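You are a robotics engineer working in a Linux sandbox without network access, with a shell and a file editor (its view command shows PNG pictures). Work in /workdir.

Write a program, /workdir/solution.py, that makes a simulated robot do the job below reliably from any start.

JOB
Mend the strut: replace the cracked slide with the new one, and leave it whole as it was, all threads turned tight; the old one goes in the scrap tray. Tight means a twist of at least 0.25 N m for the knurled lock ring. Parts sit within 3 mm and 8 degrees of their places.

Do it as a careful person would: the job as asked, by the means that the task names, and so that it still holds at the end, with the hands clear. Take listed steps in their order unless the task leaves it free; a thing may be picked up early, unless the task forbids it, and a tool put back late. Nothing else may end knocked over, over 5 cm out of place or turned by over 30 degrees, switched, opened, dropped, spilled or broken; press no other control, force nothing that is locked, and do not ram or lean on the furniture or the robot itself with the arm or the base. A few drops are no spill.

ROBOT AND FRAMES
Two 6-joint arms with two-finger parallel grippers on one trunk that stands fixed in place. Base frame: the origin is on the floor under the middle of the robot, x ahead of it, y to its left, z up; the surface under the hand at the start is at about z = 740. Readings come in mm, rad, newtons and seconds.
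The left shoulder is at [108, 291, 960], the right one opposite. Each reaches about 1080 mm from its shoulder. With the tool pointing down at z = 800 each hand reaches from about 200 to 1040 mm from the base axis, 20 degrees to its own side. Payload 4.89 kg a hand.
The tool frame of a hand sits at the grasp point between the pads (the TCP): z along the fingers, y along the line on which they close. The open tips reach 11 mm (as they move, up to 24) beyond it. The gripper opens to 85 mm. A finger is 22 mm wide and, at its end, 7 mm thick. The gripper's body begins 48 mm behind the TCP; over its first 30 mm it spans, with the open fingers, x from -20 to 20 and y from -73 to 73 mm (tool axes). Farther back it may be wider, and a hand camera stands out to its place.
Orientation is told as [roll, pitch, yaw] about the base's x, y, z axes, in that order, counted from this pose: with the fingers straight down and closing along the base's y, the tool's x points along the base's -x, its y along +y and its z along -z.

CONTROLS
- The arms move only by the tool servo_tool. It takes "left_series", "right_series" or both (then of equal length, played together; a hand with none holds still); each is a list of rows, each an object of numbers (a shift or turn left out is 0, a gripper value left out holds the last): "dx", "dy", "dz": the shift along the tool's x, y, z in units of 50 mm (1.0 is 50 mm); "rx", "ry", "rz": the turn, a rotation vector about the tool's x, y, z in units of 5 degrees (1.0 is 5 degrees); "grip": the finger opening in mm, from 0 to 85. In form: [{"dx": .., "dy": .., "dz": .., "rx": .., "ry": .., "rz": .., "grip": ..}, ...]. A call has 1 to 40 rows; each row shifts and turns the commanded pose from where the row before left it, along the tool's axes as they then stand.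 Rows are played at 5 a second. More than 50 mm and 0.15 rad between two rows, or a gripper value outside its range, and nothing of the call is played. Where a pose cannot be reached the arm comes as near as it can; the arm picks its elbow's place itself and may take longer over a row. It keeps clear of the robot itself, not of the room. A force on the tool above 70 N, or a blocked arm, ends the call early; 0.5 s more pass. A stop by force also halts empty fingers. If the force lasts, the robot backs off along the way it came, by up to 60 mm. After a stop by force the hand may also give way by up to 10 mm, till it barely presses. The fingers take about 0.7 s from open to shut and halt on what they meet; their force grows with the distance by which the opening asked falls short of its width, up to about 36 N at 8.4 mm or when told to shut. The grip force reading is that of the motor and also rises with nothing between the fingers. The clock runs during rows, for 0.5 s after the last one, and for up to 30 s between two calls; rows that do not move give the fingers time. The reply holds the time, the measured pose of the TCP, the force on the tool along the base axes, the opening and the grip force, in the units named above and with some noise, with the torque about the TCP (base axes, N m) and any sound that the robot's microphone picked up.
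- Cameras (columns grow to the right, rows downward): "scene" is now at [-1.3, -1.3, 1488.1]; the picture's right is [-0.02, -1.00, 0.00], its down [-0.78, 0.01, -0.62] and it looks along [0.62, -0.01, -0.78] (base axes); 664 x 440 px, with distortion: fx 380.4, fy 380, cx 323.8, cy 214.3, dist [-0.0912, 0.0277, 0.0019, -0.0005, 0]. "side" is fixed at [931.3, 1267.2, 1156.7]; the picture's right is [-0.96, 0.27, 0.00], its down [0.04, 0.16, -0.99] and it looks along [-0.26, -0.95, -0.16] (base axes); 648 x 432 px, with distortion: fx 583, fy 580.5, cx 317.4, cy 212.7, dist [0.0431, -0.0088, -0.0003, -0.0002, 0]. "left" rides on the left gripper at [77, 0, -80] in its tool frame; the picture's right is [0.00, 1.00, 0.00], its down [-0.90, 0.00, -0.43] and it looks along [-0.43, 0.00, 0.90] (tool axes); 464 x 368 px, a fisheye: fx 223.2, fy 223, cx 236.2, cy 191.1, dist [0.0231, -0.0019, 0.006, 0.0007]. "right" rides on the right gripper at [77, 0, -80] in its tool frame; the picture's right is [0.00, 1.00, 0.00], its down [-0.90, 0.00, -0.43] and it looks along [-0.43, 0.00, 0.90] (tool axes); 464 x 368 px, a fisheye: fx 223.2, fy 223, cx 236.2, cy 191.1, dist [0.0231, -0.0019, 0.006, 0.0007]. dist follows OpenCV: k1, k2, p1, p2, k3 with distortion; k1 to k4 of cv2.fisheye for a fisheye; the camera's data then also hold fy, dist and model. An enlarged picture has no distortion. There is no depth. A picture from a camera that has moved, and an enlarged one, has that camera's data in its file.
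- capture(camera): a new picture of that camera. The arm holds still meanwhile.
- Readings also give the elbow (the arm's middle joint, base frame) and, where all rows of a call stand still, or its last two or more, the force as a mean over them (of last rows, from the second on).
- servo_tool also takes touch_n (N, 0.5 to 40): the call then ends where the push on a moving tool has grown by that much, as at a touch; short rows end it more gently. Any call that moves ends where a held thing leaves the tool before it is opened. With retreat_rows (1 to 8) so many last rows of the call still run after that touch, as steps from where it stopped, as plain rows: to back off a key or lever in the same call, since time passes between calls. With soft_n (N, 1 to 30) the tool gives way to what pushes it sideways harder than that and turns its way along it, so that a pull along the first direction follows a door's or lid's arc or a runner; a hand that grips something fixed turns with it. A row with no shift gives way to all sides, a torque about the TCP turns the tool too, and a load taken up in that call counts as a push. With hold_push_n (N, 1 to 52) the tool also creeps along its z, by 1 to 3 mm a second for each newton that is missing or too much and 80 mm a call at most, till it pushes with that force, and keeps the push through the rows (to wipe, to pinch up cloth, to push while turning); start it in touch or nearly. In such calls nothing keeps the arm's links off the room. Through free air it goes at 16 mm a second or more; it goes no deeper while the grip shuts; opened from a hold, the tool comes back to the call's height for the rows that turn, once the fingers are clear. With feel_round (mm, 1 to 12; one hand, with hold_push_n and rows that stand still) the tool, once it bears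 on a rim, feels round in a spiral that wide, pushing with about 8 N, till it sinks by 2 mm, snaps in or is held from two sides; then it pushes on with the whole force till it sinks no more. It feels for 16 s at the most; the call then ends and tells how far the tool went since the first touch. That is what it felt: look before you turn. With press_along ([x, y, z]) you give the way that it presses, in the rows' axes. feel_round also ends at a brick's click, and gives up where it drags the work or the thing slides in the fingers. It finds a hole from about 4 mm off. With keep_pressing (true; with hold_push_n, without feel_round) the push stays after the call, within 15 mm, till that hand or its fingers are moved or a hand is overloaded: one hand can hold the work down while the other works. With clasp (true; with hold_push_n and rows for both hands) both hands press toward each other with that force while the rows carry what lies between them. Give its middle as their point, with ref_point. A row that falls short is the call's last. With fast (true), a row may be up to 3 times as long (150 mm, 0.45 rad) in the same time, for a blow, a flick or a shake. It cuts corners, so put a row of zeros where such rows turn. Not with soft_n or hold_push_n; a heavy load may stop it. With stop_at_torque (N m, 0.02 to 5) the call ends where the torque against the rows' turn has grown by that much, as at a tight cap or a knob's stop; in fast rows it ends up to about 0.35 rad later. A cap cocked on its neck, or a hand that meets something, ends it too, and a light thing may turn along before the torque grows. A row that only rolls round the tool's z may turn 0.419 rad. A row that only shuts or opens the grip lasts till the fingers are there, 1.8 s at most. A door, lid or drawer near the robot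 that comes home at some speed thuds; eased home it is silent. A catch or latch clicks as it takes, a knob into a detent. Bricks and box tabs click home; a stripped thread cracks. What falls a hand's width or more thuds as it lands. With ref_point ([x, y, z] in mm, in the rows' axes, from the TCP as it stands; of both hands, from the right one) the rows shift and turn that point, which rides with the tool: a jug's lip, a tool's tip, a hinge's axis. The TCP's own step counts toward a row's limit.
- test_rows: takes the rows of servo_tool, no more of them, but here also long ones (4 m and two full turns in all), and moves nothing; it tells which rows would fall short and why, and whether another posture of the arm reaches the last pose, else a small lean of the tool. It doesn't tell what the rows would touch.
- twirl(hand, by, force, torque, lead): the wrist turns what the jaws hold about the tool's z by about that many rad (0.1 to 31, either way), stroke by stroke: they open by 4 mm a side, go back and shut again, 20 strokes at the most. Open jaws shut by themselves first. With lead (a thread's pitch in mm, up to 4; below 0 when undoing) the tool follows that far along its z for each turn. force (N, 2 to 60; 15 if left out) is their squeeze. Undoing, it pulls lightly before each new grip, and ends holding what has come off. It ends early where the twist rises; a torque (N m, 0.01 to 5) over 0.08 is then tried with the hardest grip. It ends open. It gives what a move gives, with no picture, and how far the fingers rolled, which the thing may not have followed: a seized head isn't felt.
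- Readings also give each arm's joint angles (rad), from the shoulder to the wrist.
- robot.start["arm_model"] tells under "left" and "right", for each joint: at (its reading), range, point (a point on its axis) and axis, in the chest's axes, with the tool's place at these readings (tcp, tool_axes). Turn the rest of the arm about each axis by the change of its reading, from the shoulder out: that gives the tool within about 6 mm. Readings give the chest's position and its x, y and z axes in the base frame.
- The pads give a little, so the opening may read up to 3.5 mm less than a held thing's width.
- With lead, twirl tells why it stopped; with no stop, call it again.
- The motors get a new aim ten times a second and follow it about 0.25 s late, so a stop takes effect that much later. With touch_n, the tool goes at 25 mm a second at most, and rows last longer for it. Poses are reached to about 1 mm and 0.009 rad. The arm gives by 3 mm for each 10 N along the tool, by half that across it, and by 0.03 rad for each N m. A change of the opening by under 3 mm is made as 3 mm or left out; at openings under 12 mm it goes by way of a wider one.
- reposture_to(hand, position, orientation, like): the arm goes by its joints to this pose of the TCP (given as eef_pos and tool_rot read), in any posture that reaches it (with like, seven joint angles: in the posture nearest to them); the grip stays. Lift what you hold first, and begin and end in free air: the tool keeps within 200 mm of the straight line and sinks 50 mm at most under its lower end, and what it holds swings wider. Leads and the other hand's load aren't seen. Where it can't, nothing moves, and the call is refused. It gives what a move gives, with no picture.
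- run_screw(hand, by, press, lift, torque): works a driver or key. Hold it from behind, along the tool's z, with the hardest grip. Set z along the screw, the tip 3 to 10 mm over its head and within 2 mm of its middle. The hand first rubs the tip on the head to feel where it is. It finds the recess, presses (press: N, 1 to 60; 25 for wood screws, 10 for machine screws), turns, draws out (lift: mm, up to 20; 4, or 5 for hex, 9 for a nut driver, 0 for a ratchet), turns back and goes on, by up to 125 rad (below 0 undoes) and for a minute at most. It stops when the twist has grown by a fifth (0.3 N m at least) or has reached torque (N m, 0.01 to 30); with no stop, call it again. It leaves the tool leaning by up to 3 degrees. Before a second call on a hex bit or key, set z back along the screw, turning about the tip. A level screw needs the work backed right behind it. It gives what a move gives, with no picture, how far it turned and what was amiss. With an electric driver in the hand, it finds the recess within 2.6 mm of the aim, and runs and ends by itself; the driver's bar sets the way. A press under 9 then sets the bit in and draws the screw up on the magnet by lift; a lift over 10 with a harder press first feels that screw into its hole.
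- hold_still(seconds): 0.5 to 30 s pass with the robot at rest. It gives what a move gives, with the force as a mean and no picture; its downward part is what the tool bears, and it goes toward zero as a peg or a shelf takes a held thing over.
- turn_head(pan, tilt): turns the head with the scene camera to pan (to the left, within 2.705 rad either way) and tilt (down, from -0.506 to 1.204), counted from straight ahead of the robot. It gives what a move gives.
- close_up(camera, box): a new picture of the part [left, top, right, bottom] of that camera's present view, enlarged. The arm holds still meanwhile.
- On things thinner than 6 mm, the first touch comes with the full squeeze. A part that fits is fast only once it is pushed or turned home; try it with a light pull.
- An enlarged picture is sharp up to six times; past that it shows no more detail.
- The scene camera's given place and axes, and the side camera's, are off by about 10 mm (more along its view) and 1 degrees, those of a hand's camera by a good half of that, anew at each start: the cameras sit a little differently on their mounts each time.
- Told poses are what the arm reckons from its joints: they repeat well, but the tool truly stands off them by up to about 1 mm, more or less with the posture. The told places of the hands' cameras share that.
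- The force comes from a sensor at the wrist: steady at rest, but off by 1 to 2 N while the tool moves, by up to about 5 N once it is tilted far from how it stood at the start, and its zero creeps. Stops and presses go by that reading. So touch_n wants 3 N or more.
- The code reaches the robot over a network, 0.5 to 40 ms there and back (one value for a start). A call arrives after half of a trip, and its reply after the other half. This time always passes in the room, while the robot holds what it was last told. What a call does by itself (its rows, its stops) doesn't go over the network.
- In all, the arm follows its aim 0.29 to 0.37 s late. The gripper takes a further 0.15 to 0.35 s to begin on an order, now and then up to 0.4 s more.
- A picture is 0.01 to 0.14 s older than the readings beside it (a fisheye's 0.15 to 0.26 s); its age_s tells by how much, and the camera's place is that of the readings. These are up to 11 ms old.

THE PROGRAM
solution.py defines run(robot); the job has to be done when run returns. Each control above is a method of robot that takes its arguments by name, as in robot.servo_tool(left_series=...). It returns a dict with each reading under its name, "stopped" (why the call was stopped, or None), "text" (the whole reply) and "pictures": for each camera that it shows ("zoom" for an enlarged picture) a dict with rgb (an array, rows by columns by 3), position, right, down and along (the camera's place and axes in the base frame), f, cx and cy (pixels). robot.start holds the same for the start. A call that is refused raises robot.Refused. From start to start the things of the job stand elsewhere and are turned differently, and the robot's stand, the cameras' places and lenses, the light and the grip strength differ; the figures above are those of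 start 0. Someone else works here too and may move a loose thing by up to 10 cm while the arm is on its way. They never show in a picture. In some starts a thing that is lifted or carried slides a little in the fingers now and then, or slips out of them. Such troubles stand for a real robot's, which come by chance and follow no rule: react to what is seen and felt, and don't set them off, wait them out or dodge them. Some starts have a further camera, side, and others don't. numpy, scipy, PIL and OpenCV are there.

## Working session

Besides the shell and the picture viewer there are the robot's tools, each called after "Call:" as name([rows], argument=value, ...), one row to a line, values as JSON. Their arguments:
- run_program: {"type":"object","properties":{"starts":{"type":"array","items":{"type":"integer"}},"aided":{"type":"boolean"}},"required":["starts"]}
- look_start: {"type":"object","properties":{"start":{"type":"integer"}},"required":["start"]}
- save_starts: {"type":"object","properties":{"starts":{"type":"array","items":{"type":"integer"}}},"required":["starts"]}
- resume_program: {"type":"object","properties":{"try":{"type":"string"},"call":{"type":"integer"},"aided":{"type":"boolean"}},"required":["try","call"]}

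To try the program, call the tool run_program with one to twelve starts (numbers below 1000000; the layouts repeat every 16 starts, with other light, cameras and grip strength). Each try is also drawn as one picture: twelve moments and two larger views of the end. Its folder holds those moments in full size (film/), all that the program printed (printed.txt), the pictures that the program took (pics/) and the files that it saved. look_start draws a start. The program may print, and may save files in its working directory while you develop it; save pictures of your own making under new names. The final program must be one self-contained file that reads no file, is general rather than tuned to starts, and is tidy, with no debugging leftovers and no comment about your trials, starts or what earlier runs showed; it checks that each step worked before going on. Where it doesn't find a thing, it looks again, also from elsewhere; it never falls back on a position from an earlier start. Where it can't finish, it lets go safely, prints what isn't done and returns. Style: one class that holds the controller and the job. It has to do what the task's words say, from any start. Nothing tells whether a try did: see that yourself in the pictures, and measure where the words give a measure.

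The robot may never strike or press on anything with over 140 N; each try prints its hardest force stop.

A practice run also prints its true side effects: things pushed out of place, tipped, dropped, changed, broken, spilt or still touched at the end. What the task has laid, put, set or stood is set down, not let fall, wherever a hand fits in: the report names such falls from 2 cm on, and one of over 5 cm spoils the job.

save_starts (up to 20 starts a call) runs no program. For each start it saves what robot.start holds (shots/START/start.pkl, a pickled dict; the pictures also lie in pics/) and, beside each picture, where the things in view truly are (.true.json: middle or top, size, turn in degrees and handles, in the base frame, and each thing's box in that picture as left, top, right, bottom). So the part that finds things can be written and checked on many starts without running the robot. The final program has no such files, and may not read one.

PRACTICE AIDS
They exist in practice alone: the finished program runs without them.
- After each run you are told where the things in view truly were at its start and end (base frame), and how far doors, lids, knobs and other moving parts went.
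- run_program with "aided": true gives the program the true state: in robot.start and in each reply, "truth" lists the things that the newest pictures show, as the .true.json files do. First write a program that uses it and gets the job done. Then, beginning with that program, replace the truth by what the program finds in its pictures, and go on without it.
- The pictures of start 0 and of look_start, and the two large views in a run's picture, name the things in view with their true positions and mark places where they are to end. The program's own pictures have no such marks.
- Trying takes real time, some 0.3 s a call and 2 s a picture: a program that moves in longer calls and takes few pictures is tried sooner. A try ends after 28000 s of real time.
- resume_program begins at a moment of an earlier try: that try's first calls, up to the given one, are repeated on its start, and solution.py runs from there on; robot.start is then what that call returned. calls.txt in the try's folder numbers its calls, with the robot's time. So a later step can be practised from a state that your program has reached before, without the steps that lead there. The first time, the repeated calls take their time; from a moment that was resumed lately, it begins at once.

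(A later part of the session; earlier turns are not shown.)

```bash
cd /workdir && cat src/c_models.py src/d_motion.py
```

```text
# ---------------------------------------------------------------- the things

BENCH = 740
FAR_EDGE = -340  # of the bench, in the strut's frame; the arms stay on this side of it
SEATS = {"stand": (0, 0, 0), "old slide": (0, 0, 52), "new slide": (0, 0, 52), "tube": (30, 0, 68),
         "pin": (30, 0, 68), "spacer": (0, 0, 82), "collar": (0, 0, 104), "ring": (0, 0, 118), "cap": (0, 0, 140)}
SLIDE = [rod(16.8, 0, 30), rod(12.5, -0.1, 30.1), *[rod(3.6, y, y + 5.05, axis=1, at=(30, 0, 16)) for y in (-9.65, 4.6)],
         box((16.8, 43.9), (4.7, 9.55), (0.5, 29.3)), box((16.8, 43.9), (-9.55, -4.7), (0.5, 29.3)),
         box((16.8, 44), (-9.4, 9.4), (0.4, 6.5))]
BODIES = {
    "stand": [box((-60, 260), (-50, 50), (0, 11.8)), box((-24.5, 24.5), (-29.6, 29.6), (12, 38)),
              rod(11, 38, 158.5), lathe([(11, 158.5), (9, 162.3)]), rod(14, 46, 52),
              box((180, 238.6), (-19.7, 19.7), (12, 57)), box((231, 238.6), (-19.7, 19.7), (57, 71.8)),
              box((180, 230.8), (12, 19.7), (57, 69)), box((180, 230.8), (-19.7, -12), (57, 69)),
              *[rod(4, 11.8, 12.2, at=(x, y, 0)) for x in (-48, 248) for y in (-38, 38)],
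              *[rod(3.8, 38, 38.5, at=(x, y, 0)) for x in (-17, 17) for y in (-22, 22)]],
    "old slide": SLIDE,
    "new slide": SLIDE,
    "tube": [box((-11.8, 17), (-3.85, 3.85), (-9.9, 9.9)), lathe([(11, 17), (13.8, 21), (13.8, 46), (11, 50)], axis=0),
             rod(11, 50, 200, axis=0), rod(3.5, -4, 4, axis=1)],
    "pin": [lathe([(1.6, -15), (3, -13), (3, 10)], axis=1), rod(8.1, 10, 13.1, axis=1, sides=8),
            rod(5.5, 13.1, 20, axis=1), lathe([(8.1, 20), (8.1, 35.1), (7, 36.2)], axis=1, sides=8)],
    "spacer": [lathe([(14.6, 0), (15.1, 1.5), (15.1, 20.8), (14.6, 22.3)]), rod(12.4, -0.1, 22.4)],
    "collar": [rod(15.5, 0, 14), rod(12.5, -0.1, 14.1), box((-36, -15.5), (-2.9, 2.9), (0.3, 13.7))],
    "ring": [rod(18.4, 0, 16), rod(12.5, -0.1, 16.1)],
    "cap": [rod(15.35, 0, 25), lathe([(15.35, 25), (11, 29.2)]), box((-9.6, 9.6), (-3.9, 3.9), (29.2, 54))],
    "tray": [box((-75, 75), (-60, 60), (0, 4)), *[box((-75, 75), (y, y + 3), (0, 30)) for y in (-60, 57)],
             *[box((x, x + 3), (-60, 60), (0, 30)) for x in (-75, 72)]],
    "leaflet": [np.vstack([box((-210, 210), (0, -193), [0]), box((-210, 210), (-140, -193), [265])])],
}
SHAPES = {name: shape(*bodies, spacing=1 if name not in ("tray", "leaflet") else 3) for name, bodies in BODIES.items()}
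STACK = ["old slide", "tube", "pin", "spacer", "collar", "ring", "cap"]
MENDED = ["new slide", *STACK[1:]]
WHOLE = shape(*[corners + SEATS[name] for name in ["stand", *STACK] for corners in BODIES[name]])
UPRIGHTS = shape(*BODIES["stand"][1:])


def places(xs, ys):
    return np.array(list(product(xs, ys)), float)


def circle(radius, count=12):
    return rod(radius, 0, 0, sides=count)[:count, :2]


PATTERNS = {
    "stand": [("blue", 34, places((-19, 0, 19), (-23, 23))), ("gold", 126, circle(9, 6)), ("dark", 160, circle(6, 6)),
              ("wood", 12, places((-48, 70, 110, 150, 200, 248), (-40, 40))),
              ("mat", 0, np.vstack([places(range(-40, 260, 50), (-68, 68)), places((-80, 285), (-30, 0, 30))]))],
    "tray": [("red", 28, np.vstack([places((-70, 70), range(-50, 51, 25)), places(range(-50, 51, 25), (-55, 55))])),
             ("red", 5, places((-40, 0, 40), (-25, 25))),
             ("mat", 20, np.vstack([places((-92, 92), (-40, 0, 40)), places((-50, 0, 50), (-77, 77))]))],
    "leaflet": [("pale", 10, places(range(-200, 201, 25), [-5])), ("pale", 130, places((-202, -105, 0, 105, 202), [-66])),
                ("pale", 255, places(range(-200, 201, 25), [-129])), ("mat", 0, places(range(-200, 201, 25), [14])),
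                ("mat", 0, places((-228, 228), (-5, -25)))],
}


# ---------------------------------------------------------------- the arm

DOWN = np.diag([-1.0, 1.0, -1.0, 1.0])


def grasps(point, width, depths, yaws=(0,), pitches=(0,), axis=UP, turns=(0,)):
    """Grasps in a part's frame that pinch the point, so deep between the fingers, also turned about the part's axis."""
    return [Grasp(turned(frame(point, yaw, pitch) @ DOWN @ frame((0, 0, -depth)), np.zeros(3), np.array(axis), turn), width)
            for depth in depths for pitch in pitches for yaw in yaws for turn in turns]


def around(step):
    return sorted(range(-180, 180, step), key=abs)


def pinches(point, width, yaws=around(20)):
    """Grasps from all sides, for a part that lies the wrong way."""
    return grasps(point, width, (20, 13), yaws, around(12))


def slide_part(colour):
    return Part(colour, (13, 0, 15), 90, (150, 150), [(0, 0), (9.5, 90), (9.5, -90)],
                grasps((34, 0, 19), 19.2, [12], pitches=(25, 18, 32)),
                pinches((0, 0, 15), 33.6, (0, 180, 25, -25, 155, -155)) + pinches((13.5, 0, 15), 60.7, (90, -90)))


PARTS = {
    "old slide": slide_part("grey"),
    "new slide": slide_part("dark"),
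    "tube": Part("pale", (94, 0, 0), 250, (124, 92), [(1, roll) for roll in (0, 24, -24, 48, -48, 72, -72)],
                 grasps((62, 0, 0), 22, (15.5, 19), pitches=(15, 8), axis=(1, 0, 0), turns=range(-56, 57, 4)),
                 grasps((90, 0, 0), 22, [19], (0, 180), (0, 15, -15), (1, 0, 0), range(-100, 101, 4))),
    "pin": Part("gold", (0, 14, 0), 80, (-30, 104), [(0, 0), (0, -90)],
                grasps((0, 28, 0), 15.2, [21.5], [-90], (-15, -8, -22)),
                pinches((0, 26, 0), 15.2, (90, -90))),
    "spacer": Part("pale", (0, 0, 11), 70, (-92, 100), [(0, 0), (0, 90)],
                   grasps((0, 0, 16), 29.6, [18.5], around(30)), pinches((0, 0, 11), 29.6)),
    "collar": Part("pale", (-10, 0, 7), 85, (110, 152), [(0, 0), (-20, 90), (-20, -90)],
                   grasps((0, 0, 7), 30.5, [18.5], (0, 180, 30, -30, 150, -150)),
                   pinches((0, 0, 7), 30.5, (0, 180, 25, -25, 155, -155)) + pinches((-10, 0, 7), 51.5, (90, -90))),
    "ring": Part("gold", (0, 0, 8), 70, (40, 152), [(0, 0), (0, 90)],
                 grasps((0, 0, 8), 38, [16.5], around(30)), pinches((0, 0, 8), 38)),
    "cap": Part("dark", (0, 0, 24), 90, (-62, 160), [(0, 0), (0, 90), *[(pitch, 90) for pitch in (30, -30, 60, -60, 90)]],
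                grasps((0, 0, 13), 30.5, [13], around(30)), pinches((0, 0, 15), 30.5)),
}
ROUND = ("spacer", "ring")
LENGTHWISE = {"tube": 0, "pin": 1}  # the axis of the parts that lie on their side
SAG = frame(roll=-3.5)  # of the pin in its holes
POST_TOP = 162
PITCH = 1.5     # of the ring's thread
THREAD = 4      # how far above its seat the ring is free of the thread
UNFAST = {"ring": THREAD, "cap": 3}  # the parts that have to be made fast, and how high they stand before that
TIGHT = 0.3     # N m, with a margin over what the job asks
GAPE = 14       # how much wider than a part the fingers open
LEAN = 38       # how far the hand may lean when it sets a part down
HOVER = 60      # how high above a grasp the hand stops to look
BEARINGS = (180, 155, 130, 105)  # from the post, for carrying parts up and down beside it
CELL = 2.5      # of the map of the bench
MAP = 560       # how far it reaches from the post
SURE = 0.5      # the share of a part's outline that leaves no doubt
FOUND = 0.3     # the share of a part's outline that has to show


def resting(name, rest):
    """A part's pose when it lies on the plane z = 0 with that (pitch, roll) and has its middle over the origin."""
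    pose = frame(pitch=rest[0], roll=rest[1])
    pose[:3, 3] = -apply(pose, PARTS[name].middle)
    pose[2, 3] -= lowest(SHAPES[name], pose)
    return pose


def close_range(name):
    """The middle and the size of the piece of a part that a close picture should show."""
    return ((18, 0, 0), 90) if name == "tube" else (PARTS[name].middle, PARTS[name].size + 10)


def finger_reach(width):
    """How far the tips stand out beyond the TCP."""
    return 24.5 - 0.0024 * (width - 10) ** 2


@lru_cache
def gripper(width):
    tip, half = finger_reach(width), width / 2
    side = [box((-11, 11), (half, half + 7.5), (tip - 37.5, tip)),
            np.vstack([box((-8, 8), (half + 7, half + 11), [tip - 14]), box((-13, 13), (half + 7, half + 22), [tip - 38])]),
            np.vstack([box((-18, 18), (half + 1, half + 28), [tip - 40]), box((-20, 20), (5, 60 + half / 3), [-65])])]
    body = np.vstack([box((-20, 20), (-42, 42), [-48]), box((-38, 38), (-42, 42), (-95, -130))])
    return shape(*side, *[corners * [1, -1, 1] for corners in side], body, spacing=5)


def placing(name, goal, hold, width):
    """The hand's pose for setting a part down at the goal: leaning no further than it may, and off the ground."""
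    tool = goal @ inv(hold)
    lean, _ = lean_and_spin(tool)
    if np.degrees(norm(lean)) > LEAN:
        tool = turned(tool, apply(goal, PARTS[name].middle), lean / norm(lean), LEAN - np.degrees(norm(lean)))
    ground, part, hand = (lowest(*thing) for thing in
                          ((SHAPES[name], goal), (SHAPES[name], tool @ hold), (gripper(round(width)), tool)))
    return frame((ground - min(part, hand - 0.8)) * UP) @ tool


def lowest(body, pose):
    return min(apply(pose, solid.corners)[:, 2].min() for solid in body.solids)


def posture(tool, axis, side):
    """The last joint's angle and balls (x, y, z, radius) round the arm's links, or None if the pose is out of reach."""
    tip, along = tool[:3, 3], tool[:3, 2]
    wrist = tip - 242 * along
    x, y = (wrist - axis)[:2]
    if np.hypot(x, y) < 230 or min(norm(tip[:2]), norm(wrist[:2])) < 300:
        return None
    swing = np.arctan2(y, x) + side * np.arcsin(134 / np.hypot(x, y))
    ahead, left = np.array([np.cos(swing), np.sin(swing), 0]), np.array([-np.sin(swing), np.cos(swing), 0])
    link = np.cross(along, left)
    if norm(link) < 0.3:
        return None
    link /= norm(link)
    bend = wrist - 100 * link
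    forearm_end = bend + side * 127 * left
    out, up = (forearm_end - axis) @ ahead, forearm_end[2] - axis[2]
    span = np.hypot(out, up)
    if not 200 < span < 808 or out < 60:
        return None
    rise = np.arctan2(up, out) + np.arccos((425 ** 2 + span ** 2 - 392 ** 2) / (2 * 425 * span))
    elbow = axis + 425 * (np.cos(rise) * ahead + [0, 0, np.sin(rise)])
    centres = np.vstack([np.linspace(elbow, forearm_end, 12), np.linspace(forearm_end + side * 25 * left, bend, 5),
                         np.linspace(bend, wrist, 4), np.linspace(wrist - 20 * along, tip - 140 * along, 4)])
    balls = np.vstack([np.c_[centres, np.full(len(centres), 48)],
                       np.c_[apply(tool, [(83, 0, -96), (55, 0, -108)]), [24, 24]]])
    return np.arctan2(link @ tool[:3, 1], -link @ tool[:3, 0]), balls


def gap(balls, body, pose):
    """The least distance between balls (x, y, z, radius) and a posed shape; it counts up to 40 mm."""
    centres, least = apply(inv(pose), balls[:, :3]), 40.0
    for solid in body.solids:
        near = norm(centres - solid.centre, axis=1) - balls[:, 3] < solid.radius + least
        if near.any():
            heights = (centres[near] @ solid.planes[:, :3].T + solid.planes[:, 3]).max(1)
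            least = min(least, (heights - balls[near, 3]).min())
    return least


def dots(body, pose, most=400):
    """Balls without size along a shape's edges."""
    points = apply(pose, body.points[::len(body.points) // most + 1])
    return np.c_[points, np.zeros(len(points))]


def lean_and_spin(tool):
    """A tool's orientation as a turn about the vertical, followed by a lean away from straight down."""
    axis = np.cross([0, 0, -1], tool[:3, 2])
    lean = axis / max(norm(axis), 1e-9) * np.arccos(np.clip(-tool[2, 2], -1, 1))
    upright = twist(np.r_[0, 0, 0, -lean]) @ tool @ DOWN
    return lean, np.arctan2(upright[1, 0], upright[0, 0])


class Mender:
    """Drives one arm through the job."""

    def __init__(self, robot):
        self.robot = robot
        self.reading = robot.start
        self.hand = "left"
        self.aim = self.tool()
        self.settled = 1
        self.mount = np.eye(4)
        self.lens = None
        self.gain = None
        self.strut = None
        self.poses = {}
        self.held = None
        self.hold = np.eye(4)
        self.held_width = 0
        self.fast = set()
        self.force_zero = np.zeros(3)
        self.overview = []
        self.room = None
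        self.bench = None

    # ------------------------------------------------------------ readings

    def read(self, name):
        return np.array(self.reading[f"{self.hand}_{name}"], float)

    def tool(self):
        pose = frame(self.read("eef_pos"), *np.degrees(self.read("tool_rot"))[::-1])
        return pose @ DOWN

    def width(self):
        return float(self.read("gripper_width"))

    def use(self, hand):
        self.hand, self.settled = hand, 1
        self.aim = self.tool()

    # ------------------------------------------------------------ planning

    def side(self):
        return 1 if self.hand == "left" else -1

    def shoulder(self):
        return np.array(self.reading["chest position"]) + [60, self.side() * 420, 0]

    def posture(self, tool):
        return posture(tool, self.shoulder(), self.side())

    def things(self, *left_out):
        return [(SHAPES[name], pose) for name, pose in self.poses.items() if name not in (self.held, *left_out)]

    def clear(self, tool, width, margin, left_out=(), load=None):
        """Whether the arm reaches the pose, with the hand and its load (shape, pose in the hand) clear of all else."""
        arm = self.posture(tool)
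        if arm is None or abs(arm[0]) > 2.98 or (arm[1][:, 2] - arm[1][:, 3]).min() < BENCH + 10:
            return False
        hand = gripper(round(width))
        balls = np.vstack([dots(hand, tool), *([dots(load[0], tool @ load[1], 200)] if load else [])])
        if balls[:, 2].min() < self.strut[2, 3] + min(margin, 10):
            return False
        if (apply(inv(self.strut), arm[1][:, :3])[:, 1] - arm[1][:, 3]).min() < FAR_EDGE:
            return False
        for body, pose in self.things(*left_out):
            wide = 12 if body is SHAPES["leaflet"] else 0
            if min(gap(balls, body, pose) - wide, gap(arm[1], body, pose) - wide,
                   gap(dots(body, pose), hand, tool)) < margin:
                return False
        return True

    def way(self, start, goal, step=35, turn=0.12):
        """Poses along a straight way; the hand turns the way round that its last joint allows."""
        ends = []
        for tool in (start, goal):
            lean, spin = lean_and_spin(tool)
            arm = self.posture(tool)
            swing = np.arctan2(*(tool[:3, 3] - self.shoulder())[1::-1])
            near = swing - (arm[0] if arm else 0)
            ends.append(np.r_[tool[:3, 3], lean, near + (spin - near + np.pi) % (2 * np.pi) - np.pi])
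        change = ends[1] - ends[0]
        count = int(max(norm(change[:3]) / step, norm(change[3:]) / turn)) + 1
        return [twist(p[:6]) @ frame(yaw=np.degrees(p[6])) @ DOWN for p in np.linspace(*ends, count + 1)[1:]]

    def route(self, goal):
        """Up, across and down again, as low as the things on the way allow; None if there is no such way."""
        load = (SHAPES[self.held], self.hold) if self.held else None

        def free(start, end, margin):
            return all(self.clear(pose, self.width(), margin(pose[:3, 3]), load=load) for pose in self.way(start, end, 20))

        def across(place):
            return min(20 if load else 12, 0.3 * norm(place - self.aim[:3, 3]) - 3, 0.3 * norm(place - goal[:3, 3]) + 1)

        if not self.clear(goal, self.width(), 1, load=load):
            return None
        step, extras = goal[2, 3] - self.aim[2, 3], (0, 30, 60, 100, 150, 210, 280)
        level = [(max(step, 0) + extra, max(-step, 0) + extra) for extra in extras]
        for rises in level + sorted(product(extras, extras), key=sum):
            first, second = (frame(rise * UP) @ pose for rise, pose in zip(rises, (self.aim, goal)))
            legs = [(self.aim, first, lambda _: -3), (second, goal, lambda _: 1), (first, second, across)]
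            if all(free(*leg) for leg in legs):
                corners = [self.aim, first, second, goal]
                return [pose for start, end in zip(corners, corners[1:]) if norm(untwist(inv(start) @ end)) > 1e-3
                        for pose in self.way(start, end)]
        return None

    # ------------------------------------------------------------ moving

    def play(self, poses, grip=None, rest=2, **options):
        """Leads the hand through the poses. Returns why it was stopped, or None."""
        poses = [*poses, *[poses[-1] if poses else self.aim] * rest]
        for first in range(0, len(poses), 40):
            rows = []
            for pose in poses[first:first + 40]:
                step = untwist(inv(self.aim) @ pose)
                row = dict(zip(("dx", "dy", "dz", "rx", "ry", "rz"), np.r_[step[:3] / 50, np.degrees(step[3:]) / 5].round(6).tolist()))
                rows.append(row if grip is None else dict(row, grip=float(grip)))
                self.aim = pose
            self.reading = self.robot.servo_tool(**{self.hand + "_series": rows}, **options)
            stopped = self.follow_aim("hold_push_n" in options)
            if "snap" in self.reading["text"]:
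                self.fast.add("cap")
            if stopped:
                return stopped
        return None

    def follow_aim(self, crept):
        """Keeps track of the commanded pose, which the rows count from."""
        tool = self.tool()
        force = tool[:3, :3].T @ self.force()
        loaded = norm(force) > 6
        if loaded:
            tool = tool @ frame(-force * [0.15, 0.15, 0.3])
        error = untwist(inv(self.aim) @ tool)
        stopped = self.reading["stopped"]
        if not stopped and not crept and (norm(error[:3]) > 5 or norm(error[3:]) > 0.06):
            stopped = "fell short"
        if stopped or crept:
            self.aim, self.settled = tool, 1
        elif not loaded:
            self.settled = min(self.settled + 1, 5)
            self.aim = self.aim @ twist(error / self.settled)
        return stopped

    def go(self, goal, step=35, turn=0.12, **options):
        return self.play(self.way(self.aim, goal, step, turn), **options)

    def spin(self, goal, step, **options):
        """Turns the hand about its own axis in steps of that many rad, and then settles at the goal."""
        way = self.way(self.aim, goal, turn=step)
        angles = np.cumsum([untwist(inv(a) @ b)[5] for a, b in zip([self.aim, *way], way)])
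        return self.play([*[self.aim @ frame(yaw=np.degrees(angle)) for angle in angles], goal], rest=1, **options)

    def shift(self, by, step=35, **options):
        return self.go(frame(by) @ self.aim, step, **options)

    def grip(self, width):
        return self.play([], grip=width, rest=1)

    def travel(self, goal):
        poses = self.route(goal)
        stopped = "there is no free way" if poses is None else self.play(poses)
        if stopped:
            raise RuntimeError(stopped)

    def force(self):
        return self.read("ft_force") - self.force_zero

    def ease(self, goal, force, step):
        """Goes straight to the goal until the hand meets that force. Returns by how much it is short of the goal."""
        way = goal[:3, 3] - self.aim[:3, 3]
        if self.go(goal, step, touch_n=force, rest=1):
            self.play([])
            self.check_grip()
        return (goal - self.tool())[:3, 3] @ way / max(norm(way), 1e-6)

    def eased_off(self, goal, way):
        """The goal, shifted across the way by as much as the hand is being pushed aside."""
        force, way = self.force(), way / norm(way)
        return frame(np.clip(0.15 * (force - way * (force @ way)), -1.5, 1.5)) @ goal

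    def feed(self, by, forces, step, slack):
        """Shifts the hand with these forces in turn, yielding sideways. Returns whether it got within slack of the end."""
        goal = frame(by) @ self.aim
        for force in forces:
            if self.ease(goal, force, step) < slack:
                return True
            goal = self.eased_off(goal, by)
        return False

    def check_grip(self):
        if self.held and self.width() < self.held_width - 5:
            raise RuntimeError(f"the {self.held} has left the fingers")

    # ------------------------------------------------------------ looking

    def view(self, picture):
        pose = camera_pose(picture) @ self.mount
        hand = [(gripper(round(self.width())), self.tool())]
        if self.gain is None:
            self.gain = balance(picture["rgb"])
        return dict(picture, pose=pose, hand=hand, gain=self.gain, edges=edge_maps(picture["rgb"]))

    def glance(self):
        picture = self.robot.capture(camera=self.hand)["pictures"][self.hand]
        self.lens = dict(picture, pose=inv(self.tool()) @ camera_pose(picture))
        return self.view(picture)

    def eye(self, tool):
        return tool @ self.lens["pose"] @ self.mount

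    def zoom(self, point, size):
        """An enlarged picture of about size mm round a point."""
        seen = apply(inv(self.eye(self.tool())), point)
        half = np.clip(self.lens["f"] * np.arctan2(size / 2, norm(seen)), 32, 150)
        limit = np.array(self.lens["rgb"].shape[1::-1])
        middle = np.clip(project(self.lens, seen), half, limit - half)
        corners = np.r_[middle - half, middle + half].astype(int).tolist()
        return self.view(self.robot.close_up(camera=self.hand, box=corners)["pictures"]["zoom"])

    def viewpoint(self, point, distance, yaw, pitch=0, roll=0):
        """The tool's pose that has the point before its camera, in the clear part of the picture."""
        tool = frame(yaw=yaw, pitch=pitch, roll=roll) @ DOWN
        tool[:3, 3] = point - apply(self.eye(tool), distance * np.array([0, -0.2, 0.98]))
        return tool

    def look_at(self, point, distance, yaw, size=None, pitch=0):
        """A picture of the point from above, leaning toward the robot if it has to; None if the arm can't get there."""
        tool = self.viewpoint(point, distance, yaw, pitch)
        x, y = (point - self.shoulder())[:2]
        for lean in (0, 12, 24, 36):
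            poses = self.route(turned(tool, point, np.array([y, -x, 0]) / np.hypot(x, y), lean))
            if poses is not None and not self.play(poses):
                return self.zoom(point, size) if size else self.glance()
        return None
```

```bash
cd /workdir && cat src/e_survey.py src/f_parts.py
```

```text
    # ------------------------------------------------------------ getting to know the bench

    def at(self, *point):
        return apply(self.strut, point)

    def heading(self):
        return yaw_of(self.strut)

    def park_arm(self, hand):
        """Draws an arm back and aside, as far as it stays on the robot's side of the bench."""
        self.use(hand)
        for y in range(275 if self.strut is None else 450, 150, -25):
            place = (345, self.side() * y, 1250)
            if self.strut is None or apply(inv(self.strut), place)[1] > FAR_EDGE + 150:
                break
        self.go(frame(place) @ DOWN, grip=85)

    def find_strut(self):
        """Finds the strut and the leaflet with the head's camera, and chooses the arm."""
        picture = self.robot.start["pictures"]["scene"]
        for pan, tilt in ((0, 0.85), (0.45, 0.8), (-0.45, 0.8), (0, 0.6), (None, None)):
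            views = [dict(picture, pose=camera_pose(picture), hand=[], gain=balance(picture["rgb"]))]
            score, pose = sweep(views, PATTERNS["stand"], (700, 0, BENCH), 700, range(0, 360, 5))[0]
            if score > 0.55:
                break
            if pan is None:
                raise RuntimeError("the strut is not in sight")
            self.park_arm("left")
            self.park_arm("right")
            self.robot.turn_head(pan=pan, tilt=tilt)
            picture = self.robot.capture(camera="scene")["pictures"]["scene"]
        self.strut = self.poses["stand"] = pose
        self.poses["leaflet"] = sweep(views, PATTERNS["leaflet"], pose[:3, 3], 500, range(0, 360, 4))[0][1]
        idle, busy = ("right", "left") if pose[1, 3] > 0 else ("left", "right")
        self.park_arm(idle)
        self.use(busy)
        self.glance()
        self.gain = None

    def fit_strut(self, views, slack):
        """Refines the strut's pose together with the camera's place on its mount."""
        self.strut, mount = refine(views, WHOLE, self.strut, [], [10, 10, 0.7, 0.001, 0.001, 0.05], self.strut, slack,
                                   np.array([6, 6, 6, 0.012, 0.012, 0.012]))
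        self.remount(views, mount)
        self.poses.update({name: self.seat(name) for name in ["stand", *STACK]})
        self.poses["pin"] = self.seat("pin") @ SAG

    def remount(self, views, correction):
        self.mount = self.mount @ correction
        for view in views:
            view["pose"] = view["pose"] @ correction

    def seat(self, name):
        return self.strut @ frame(SEATS[name])

    def survey(self):
        """Measures the strut, calibrates the hand's camera on it, and maps the bench round it."""
        views = [self.look_at(self.at(90, 0, 50), 400, self.heading() + turn) for turn in (90, 0, -90, 180)]
        views = [view for view in views if view]
        if len(views) < 2:
            raise RuntimeError("the arm can't get over the strut")
        rows, seen = [], []
        for view in views:
            _, pose = sweep([view], PATTERNS["stand"], self.at(0, 0, 0), 70, self.heading() + np.arange(-24, 25, 2), cell=2)[0]
            pose, _ = refine([view], WHOLE, pose, [], [5, 5, 5, 0.01, 0.01, 0.05], pose, 4)
            rows.append(np.c_[np.eye(2), -view["pose"][:2, :2]])
            seen.append(pose)
        solution = np.linalg.lstsq(np.vstack(rows), np.concatenate([pose[:2, 3] for pose in seen]), rcond=None)[0]
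        self.strut = frame((*solution[:2], BENCH), yaw_of(np.mean(seen, axis=0)))
        self.remount(views, frame((*solution[2:], 0)))
        self.fit_strut(views, 5)
        wide = [self.look_at(self.at(u, 40, 0), 450, self.heading() + turn) for u, turn in ((380, 0), (-200, -90))]
        wide = views + [view for view in wide if view]
        self.find_furniture("leaflet", wide)
        self.find_furniture("tray", wide)
        near = [self.look_at(self.at(*point), distance, self.heading() + turn, size, pitch)
                for point, distance, turn, size, pitch in (((200, 0, 50), 220, -90, 170, 0), ((10, 0, 90), 230, -90, 200, -20),
                                                           ((10, 0, 90), 230, 0, 200, -5), ((20, 0, 90), 240, 90, 200, 15))]
        near = [view for view in near if view]
        before = self.mount
        self.fit_strut(views + near, 2)
        for view in wide[len(views):]:
            view["pose"] = view["pose"] @ inv(before) @ self.mount
        if edge_scores(near, WHOLE, self.strut, [], np.zeros((1, 3)), 0.5)[0] < 0.25:
            raise RuntimeError("the strut does not look as expected")
        self.overview = wide
        self.map_mat()

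    def find_furniture(self, name, views):
        score, pose = sweep(views, PATTERNS[name], self.at(0, -50, 0), 450, range(0, 360, 3), cell=4)[0]
        if score > 0.5:
            self.poses[name], _ = refine(views, SHAPES[name], pose, self.things(name), [5, 5, 0, 0, 0, 0.05], pose, 4)
        return score > 0.5

    def map_mat(self):
        """Maps the bench's top, and for each place on it how far the bare mat reaches from there."""
        grid = apply(self.strut, plane_grid((0, 0, 0), MAP, CELL))
        bare = np.nan_to_num(colour_at(self.overview, "mat", grid)).max(0) > 0.6
        bare = np.pad(bare[1:-1, 1:-1], 1).astype(np.uint8)
        self.room = CELL * cv2.distanceTransform(bare, cv2.DIST_L2, 5)
        rim = max(cv2.findContours(bare, cv2.RETR_EXTERNAL, cv2.CHAIN_APPROX_SIMPLE)[0], key=cv2.contourArea)
        self.bench = cv2.erode(cv2.fillConvexPoly(np.zeros_like(bare), cv2.convexHull(rim), 1), np.ones((9, 9)))

    # ------------------------------------------------------------ finding parts

    def middle(self, name):
        return apply(self.poses[name], PARTS[name].middle)

    def on_post(self, name):
        offset = apply(inv(self.strut), self.poses[name][:3, 3])
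        return name not in ("tube", "pin") and norm(offset[:2]) < 4 and offset[2] > 45

    def on_strut(self, name):
        return name in self.poses and (self.on_post(name) or norm((self.poses[name] - self.seat(name))[:3, 3]) < 24)

    def match(self, name, views, guesses, shifts, anchor, axes, spread, slack=1.5):
        """The best (score, pose) of a part near the shifted guesses. spread counts along the axes, at the anchor."""
        body, others = SHAPES[name], self.things(name)
        colour = None if name == "tube" else PARTS[name].colour
        if self.held not in (None, name):
            others.append((SHAPES[self.held], self.tool() @ self.hold))
        rough, fine = [], []
        for guess in guesses:
            scores = edge_scores(views, body, guess, others, shifts, slack, colour)
            rough.append((scores.max(), frame(shifts[scores.argmax()]) @ guess))
        for _, pose in sorted(rough, key=lambda item: -item[0])[:3]:
            pivot = (frame(yaw=yaw_of(pose)) if axes is None else axes).copy()
            pivot[:3, 3] = apply(pose, anchor)
            pose, _ = refine(views, body, pose, others, spread, pivot, slack)
            fine.append((edge_scores(views, body, pose, others, np.zeros((1, 3)), 0.4, colour)[0], pose))
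        return best(fine)

    def match_on_post(self, name, views, pose, yaws, rises):
        guesses = [pose @ frame(yaw=yaw) for yaw in ([0] if name in ROUND else yaws)]
        return self.match(name, views, guesses, np.outer(rises, UP), (0, 0, 0), None,
                          [0.3, 0.3, 2, 0.004, 0.004, 0 if name in ROUND else 0.1], 1)

    def match_loose(self, name, views, pose, yaws, reach, tilt=0.015):
        middle = PARTS[name].middle
        guesses = [turned(pose, apply(pose, middle), UP, yaw) for yaw in ([0] if name in ROUND and pose[2, 2] > 0.9 else yaws)]
        shifts = plane_grid((0, 0, 0), reach, max(1.5, reach / 10)).reshape(-1, 3)
        spread = [3, 3, 40 * tilt, tilt, tilt, 0 if len(guesses) == 1 and name in ROUND else 0.1]
        score, pose = self.match(name, views, guesses, shifts, middle, None, spread, max(1.5, reach / 12))
        if name == "tube" and not self.on_strut(name):
            guesses = [pose @ frame(roll=roll) for roll in range(-90, 90, 8)]
            guesses = [guess if guess[2, 2] > 0 else guess @ frame(roll=180) for guess in guesses]
            shifts = box((-1.5, 0, 1.5), np.arange(-9, 9.5), [0]) @ frame(yaw=yaw_of(pose))[:3, :3].T
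            score, pose = self.match(name, views, guesses, shifts, (20, 0, 0), None, [2, 2, 0.5, 0.1, 0.005, 0.03], 0.8)
        return score, pose

    def sight(self, name, views):
        """Measures a part where it is thought to be. Returns whether it was there."""
        pose, step = self.poses[name], 400 / PARTS[name].size
        if self.on_post(name):
            pose = frame(self.at(0, 0, 0) * [1, 1, 0] + UP * pose[2, 3], yaw_of(pose))
            score, pose = self.match_on_post(name, views, pose, np.arange(-4, 5) * step, np.arange(-6, 6.5))
        else:
            guesses = [pose, self.seat(name)] if self.on_strut(name) else [pose]
            score, pose = best(self.match_loose(name, views, guess, np.arange(-3, 4) * step, 12) for guess in guesses)
        if score > FOUND:
            self.poses[name] = pose
        return score > FOUND

    def close_look(self, name):
        focus, size = close_range(name)
        return self.zoom(apply(self.poses[name], focus), size + 15)

    def close_views(self, point, size, turns=(0, -90, 90, 180)):
        """Two enlarged pictures of a place, from different sides."""
        views = []
        for turn in turns:
            view = self.look_at(point, 130 + 0.7 * size, self.heading() + turn, size) if len(views) < 2 else None
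            views += [view] if view else []
        return views

    def hunt(self, name, near):
        """Looks for a part that isn't where it was: on the strut, round a place, and then all over the mat."""
        self.poses.pop(name, None)
        if norm((near - self.seat(name)[:3, 3])[:2]) < 60 and self.found_seated(name):
            return
        tried = []
        for spots in ([near] * 2, [self.at(u, 30, 0) for u in (-200, -200, 100, 100, 400, 400)]):
            views = [self.look_at(np.r_[spot[:2], BENCH], 400, self.heading() - 90 * (k % 2)) for k, spot in enumerate(spots)]
            if self.found_loose(name, [view for view in views if view], near, tried):
                return
        if not self.found_seated(name):
            raise RuntimeError(f"the {name} can't be found")

    def found_seated(self, name):
        seat, part = self.seat(name), PARTS[name]
        if not all(self.on_strut(other) for other in self.below(name)):
            return False
        views = self.close_views(apply(seat, part.middle) + 10 * UP, part.size + 40)
        if name in ("tube", "pin"):
            score, pose = best(self.match_loose(name, views, frame(rise * UP) @ seat, [0], 20, 0.05) for rise in (0, 8, 16))
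        else:
            score, pose = self.match_on_post(name, views, seat, range(0, 360, 6), np.arange(-2, 30))
        if score > FOUND:
            self.poses[name] = pose
        return score > FOUND

    def blobs(self, name, views, near):
        """Poses of the patches on the bench that no known thing accounts for and that may be the part, the likeliest first."""
        part, grid = PARTS[name], apply(self.strut, plane_grid((0, 0, 10), MAP, CELL))
        known = [(UPRIGHTS, self.strut), *self.things("stand", "tray")]
        strange = (np.fmax.reduce(colour_at(views, "ground", grid, known)) < 0.5) * self.bench
        strange = cv2.morphologyEx(strange, cv2.MORPH_OPEN, np.ones((2, 2)))
        strange = cv2.morphologyEx(strange, cv2.MORPH_CLOSE, np.ones((7, 7)))
        colour, found = seen_mean(colour_at(views, part.colour, grid, known)), []
        for rim in cv2.findContours(strange, cv2.RETR_EXTERNAL, cv2.CHAIN_APPROX_NONE)[0]:
            (col, row), sides, angle = cv2.minAreaRect(rim)
            if CELL * min(sides) > 7 and 0.22 < CELL * max(sides) / part.size < 1.15:
                pose = frame(grid[round(row), round(col)] - 10 * UP, self.heading() - angle + 90 * (sides[0] > sides[1]))
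                share = colour[cv2.fillPoly(np.zeros_like(strange), [rim], 1) > 0].mean()
                found.append((min(share, 0.4) - norm((pose[:3, 3] - near)[:2]) / 1000, pose))
        return [pose for _, pose in sorted(found, key=lambda item: -item[0])]

    def found_loose(self, name, views, near, tried):
        """Takes a close look at what may be the part in the views. Returns whether it is among them."""
        matches = [(FOUND + 0.05, None)]
        for spot in self.blobs(name, views, near)[:4] if views else []:
            if best(matches)[0] < SURE and all(norm(spot[:3, 3] - other) > 25 for other in tried):
                tried.append(spot[:3, 3])
                matches.append(self.match_lying(name, self.close_views(spot[:3, 3] + 15 * UP, PARTS[name].size + 50), spot))
        _, pose = best(matches)
        if pose is not None:
            self.poses[name] = pose
        return pose is not None

    def match_lying(self, name, views, spot):
        """The best (score, pose) of a part that lies near the spot in any way."""
        part, spot = PARTS[name], frame(self.floor_at(spot[:3, 3]) * UP) @ spot
        yaws, reach = (np.arange(-8, 9, 2), 36) if name == "tube" else (np.arange(0, 180, 600 / part.size), 21)
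        matches = [self.match_loose(name, views, spot @ frame(yaw=yaw) @ resting(name, rest), yaws, reach, 0.04)
                   for rest in part.rests[:1 if name == "tube" else None] for yaw in (0, 180)]
        return max(matches, key=lambda match: match[0] + 0.04 * match[1][2, 2])

    def floor_at(self, point):
        """How high above the mat a thing rests there."""
        for name in ("stand", "tray"):
            if name in self.poses:
                floor = SHAPES[name].solids[0].corners
                if np.all(np.abs(apply(inv(self.poses[name]), point) - floor.mean(0))[:2] < np.ptp(floor, axis=0)[:2] / 2):
                    return floor[:, 2].max()
        return 0

    def below(self, name):
        """The parts that have to be on the strut before this one."""
        slide = "old slide" if self.on_strut("old slide") else "new slide"
        return [] if "slide" in name else [slide, *STACK[1:STACK.index(name)]]

    def look_in_hand(self):
        """Measures how the part sits between the fingers. Returns the picture."""
        name, tool = self.held, self.tool()
        pose, anchor = tool @ self.hold, apply(inv(self.hold), (0, 0, 15))
        focus, size = close_range(name)
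        views = [self.zoom(apply(pose, focus), size)]
        axes, rolls, spread = tool.copy(), [0], np.array([0.6, 0.4, 0.4, 0.004, 0.008, 0.006])
        if name in LENGTHWISE:
            along = pose[:3, LENGTHWISE[name]]
            axes[:3, :3] = Rotation.align_vectors([along, tool[:3, 1]], np.eye(3)[:2])[0].as_matrix()
            anchor = anchor * np.eye(3)[LENGTHWISE[name]]
            rolls, spread[3:5] = range(-18, 19, 6), (0.06, 0.02)
        pinched = apply(pose, anchor)
        guesses = [turned(pose, pinched, axes[:3, 0], roll) for roll in rolls]
        kept, pose = self.match(name, views, guesses, np.zeros((1, 3)), anchor, axes, spread, 1)
        guesses = [turned(pose, pinched, tool[:3, 1], pitch) for pitch in range(-30, 31, 5)]
        shifts = box(np.arange(-18, 19, 1.5), [0], np.arange(-27, 22, 1.5)) @ tool[:3, :3].T
        slid, other = self.match(name, views, guesses, shifts, anchor, axes, np.maximum(spread, [3, 0, 3, 0, 0.1, 0]))
        self.report(kept, pose, slid, other)
        if max(kept, slid) < FOUND:
            raise RuntimeError(f"the {name} is not seen where it should be in the hand")
        hold = inv(tool) @ (other if slid > kept + (0.04 if name == "tube" else 0.07) else pose)
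        if name == "pin":
            hold = hold @ frame(pitch=np.degrees(untwist(inv(hold) @ self.hold)[4]))
        elif name != "tube":
            hold[1, 3] -= apply(hold, anchor)[1]
        self.hold = hold
        return views

    def report(self, *args):
        pass

    # ------------------------------------------------------------ taking and setting down

    def approachable(self, name, tool, width):
        return (lowest(gripper(round(width)), tool) > self.strut[2, 3] + 0.3
                and all(self.clear(frame(rise * UP) @ tool, width + GAPE, 0.5, [name]) for rise in (0, 20, 40, HOVER)))

    def ranked(self, options, *poses):
        """The grasps that come from above at all these poses, those that suit them best first."""
        def cost(item):
            k, grasp = item
            return k / len(options) + sum(np.hypot(lean / 40, slant / 10) for lean, slant in tilts[k])

        tilts = [[(angle_between(tool[:3, 2], -UP), abs(angle_between(tool[:3, 1], UP) - 90))
                  for tool in (pose @ grasp.pose for pose in poses)] for grasp in options]
        usable = [(k, grasp) for k, grasp in enumerate(options) if all(lean < LEAN + 27 for lean, _ in tilts[k])]
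        return [grasp for _, grasp in sorted(usable, key=cost)]

    def grasp_for(self, name, *goals):
        """A grasp in which the part can be taken, and fitted at the goals; or None."""
        poses = [self.poses[name], *goals]
        for grasp in self.ranked(PARTS[name].fitting, poses[0]):
            if all(self.approachable(name, pose @ grasp.pose, grasp.width) for pose in poses):
                return grasp
        return None

    def free_spots(self, name, rest):
        """Yields poses in which the part can rest on the bare mat and keeps no other from being taken, the handiest first."""
        lying, spot = resting(name, rest), np.r_[PARTS[name].spot, 0]
        feet = dots(SHAPES[name], lying, 60)[:, :3]
        obstacles = [(body, pose, 16) for body, pose in self.things(name)]
        for other in set(MENDED) & set(self.poses) - {name}:
            grasp = None if self.on_strut(other) else self.grasp_for(other, self.seat(other))
            if grasp:
                obstacles.append((gripper(round(grasp.width + GAPE)), self.poses[other] @ grasp.pose, 8))
        options = product(plane_grid(spot, 440, 20).reshape(-1, 3), around(45))
        for place, yaw in sorted(options, key=lambda o: norm(o[0] - spot) + abs(o[1]) / 2.5 + 2 * max(o[0][1] - 160, 0)):
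            cells = (np.clip(apply(frame(place, yaw), feet)[:, :2], -MAP, MAP) / CELL + MAP / CELL).round().astype(int)
            if self.room[cells[:, 0], cells[:, 1]].min() >= 20:
                pose = self.strut @ frame(place, yaw) @ lying
                if all(gap(dots(SHAPES[name], pose, 60), body, where) > margin for body, where, margin in obstacles):
                    yield pose

    def take(self, name, grasp):
        """Takes the part, after a last look from above it."""
        part, planned = PARTS[name], self.poses[name]
        hover = frame(HOVER * UP) @ planned @ grasp.pose
        self.grip(min(grasp.width + GAPE, 85))
        self.travel(self.beside(hover))
        views = [self.zoom(self.middle(name), part.size + 20)]
        self.travel(hover)
        views.append(self.close_look(name))
        if not self.sight(name, views):
            self.hunt(name, apply(planned, part.middle))
        change = untwist(inv(planned) @ self.poses[name])
        tool = self.poses[name] @ grasp.pose
        if norm(change[:3]) > 8 or norm(change[3:]) > 0.45 or not self.approachable(name, tool, grasp.width):
            raise RuntimeError(f"the {name} has moved")
        self.force_zero = self.read("ft_force")
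        self.go(frame(35 * UP) @ tool, 15, rest=0)
        if self.ease(tool, 6, 5) > 2:
            raise RuntimeError(f"something is in the way at the {name}")
        self.play([])
        self.hold = inv(self.tool()) @ self.poses[name]
        self.grip(0)
        if not -4 < self.width() - grasp.width < 2.5:
            raise RuntimeError(f"the fingers have missed the {name}")
        self.held, self.held_width = name, self.width()
        self.hold[1, 3] -= (self.hold @ grasp.pose)[1, 3]

    def beside(self, tool):
        options = [frame(rise * UP) @ tool @ frame((0, y, 0)) for rise in (15, 60) for y in (-60, 60)]
        return next((pose for pose in options if self.clear(pose, self.width(), 12)), tool)

    def stage(self, tool):
        """Where a part that the hand holds over the post gets down to the mat by the shortest way; or None."""
        height = lowest(SHAPES[self.held], tool @ self.hold) - self.strut[2, 3]
        for reach, bearing in product((65, 85, 105), BEARINGS) if height > 120 else ():
            aside = (self.strut @ frame(yaw=bearing))[:3, 0] * reach
            column = [frame(aside - drop * UP) @ tool for drop in np.linspace(height - 42, 0, 8)]
            if all(self.clear(pose, self.width(), 7, load=(SHAPES[self.held], self.hold)) for pose in column):
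                return column[0]
        return None

    def bring(self, pose):
        """Carries the held part to a pose, keeping it low, and measures how it sits in the hand. Returns that picture."""
        goal = pose @ inv(self.hold)
        stages = [self.stage(self.aim), self.stage(goal)] if norm((goal - self.aim)[:2, 3]) > 80 else []
        for stop in [*[stage for stage in stages if stage is not None], goal]:
            self.travel(stop)
            self.check_grip()
        views = self.look_in_hand()
        self.force_zero = self.read("ft_force")
        return views

    def lower(self, pose, force=3):
        """Lowers the held part till it rests. Returns how far above the pose that is."""
        tool = pose @ inv(self.hold)
        if self.ease(frame(6 * UP) @ tool, 2 * force, 5) < 2:
            self.ease(frame(-4 * UP) @ tool, force, 1)
        return self.tool()[2, 3] - tool[2, 3]

    def release(self):
        """Lets go of the part and draws back."""
        if self.held:
            self.poses[self.held] = self.tool() @ self.hold
        self.grip(min(self.width() + GAPE, 85))
        self.held = None
        self.shift(HOVER * UP, 15)

    def set_down(self, goals):
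        """Sets the held part down at the first of the poses that suits the hand and proves to be free."""
        name, taken = self.held, []

        def tool_for(goal):
            tool = placing(name, goal, self.hold, self.width())
            return tool if self.approachable(name, tool, self.width()) else None

        for goal in goals:
            if len(taken) == 4:
                break
            for slack in (3, 8):
                if any(norm((goal - other)[:3, 3]) < 50 for other in taken) or tool_for(goal) is None:
                    break
                self.bring(frame(35 * UP) @ tool_for(goal) @ self.hold)
                tool = tool_for(goal)
                if tool is not None:
                    self.go(frame(30 * UP) @ tool, 10, rest=1)
                    if self.lower(tool @ self.hold) < slack:
                        self.release()
                        self.poses[name] = goal
                        return
                    self.go(frame(40 * UP) @ tool, 10)
            else:
                taken.append(goal)
        raise RuntimeError(f"there is no place to set the {name} down")

    def park(self):
        self.set_down(self.free_spots(self.held, PARTS[self.held].rests[0]))

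    def rearrange(self, name):
        """Takes a part that lies awkwardly and sets it down the right way up, or nearer to that."""
        part, pose = PARTS[name], self.poses[name]
        present = np.argmax([resting(name, rest)[2, :3] @ pose[2, :3] for rest in part.rests])
        for rest in part.rests[:present + 1]:
            spots = list(islice(self.free_spots(name, rest), 80))
            for grasp in self.ranked(part.loose, pose, resting(name, rest)):
                tool, hold = pose @ grasp.pose, inv(grasp.pose)
                if (self.approachable(name, tool, grasp.width)
                        and gap(dots(SHAPES[name], pose), gripper(round(grasp.width + GAPE)), tool) > 2
                        and any(self.approachable(name, placing(name, spot, hold, grasp.width), grasp.width) for spot in spots)):
                    self.take(name, grasp)
                    self.shift(35 * UP, 10)
                    return self.set_down(spots)
        raise RuntimeError(f"the {name} lies where the fingers can't take it")
```

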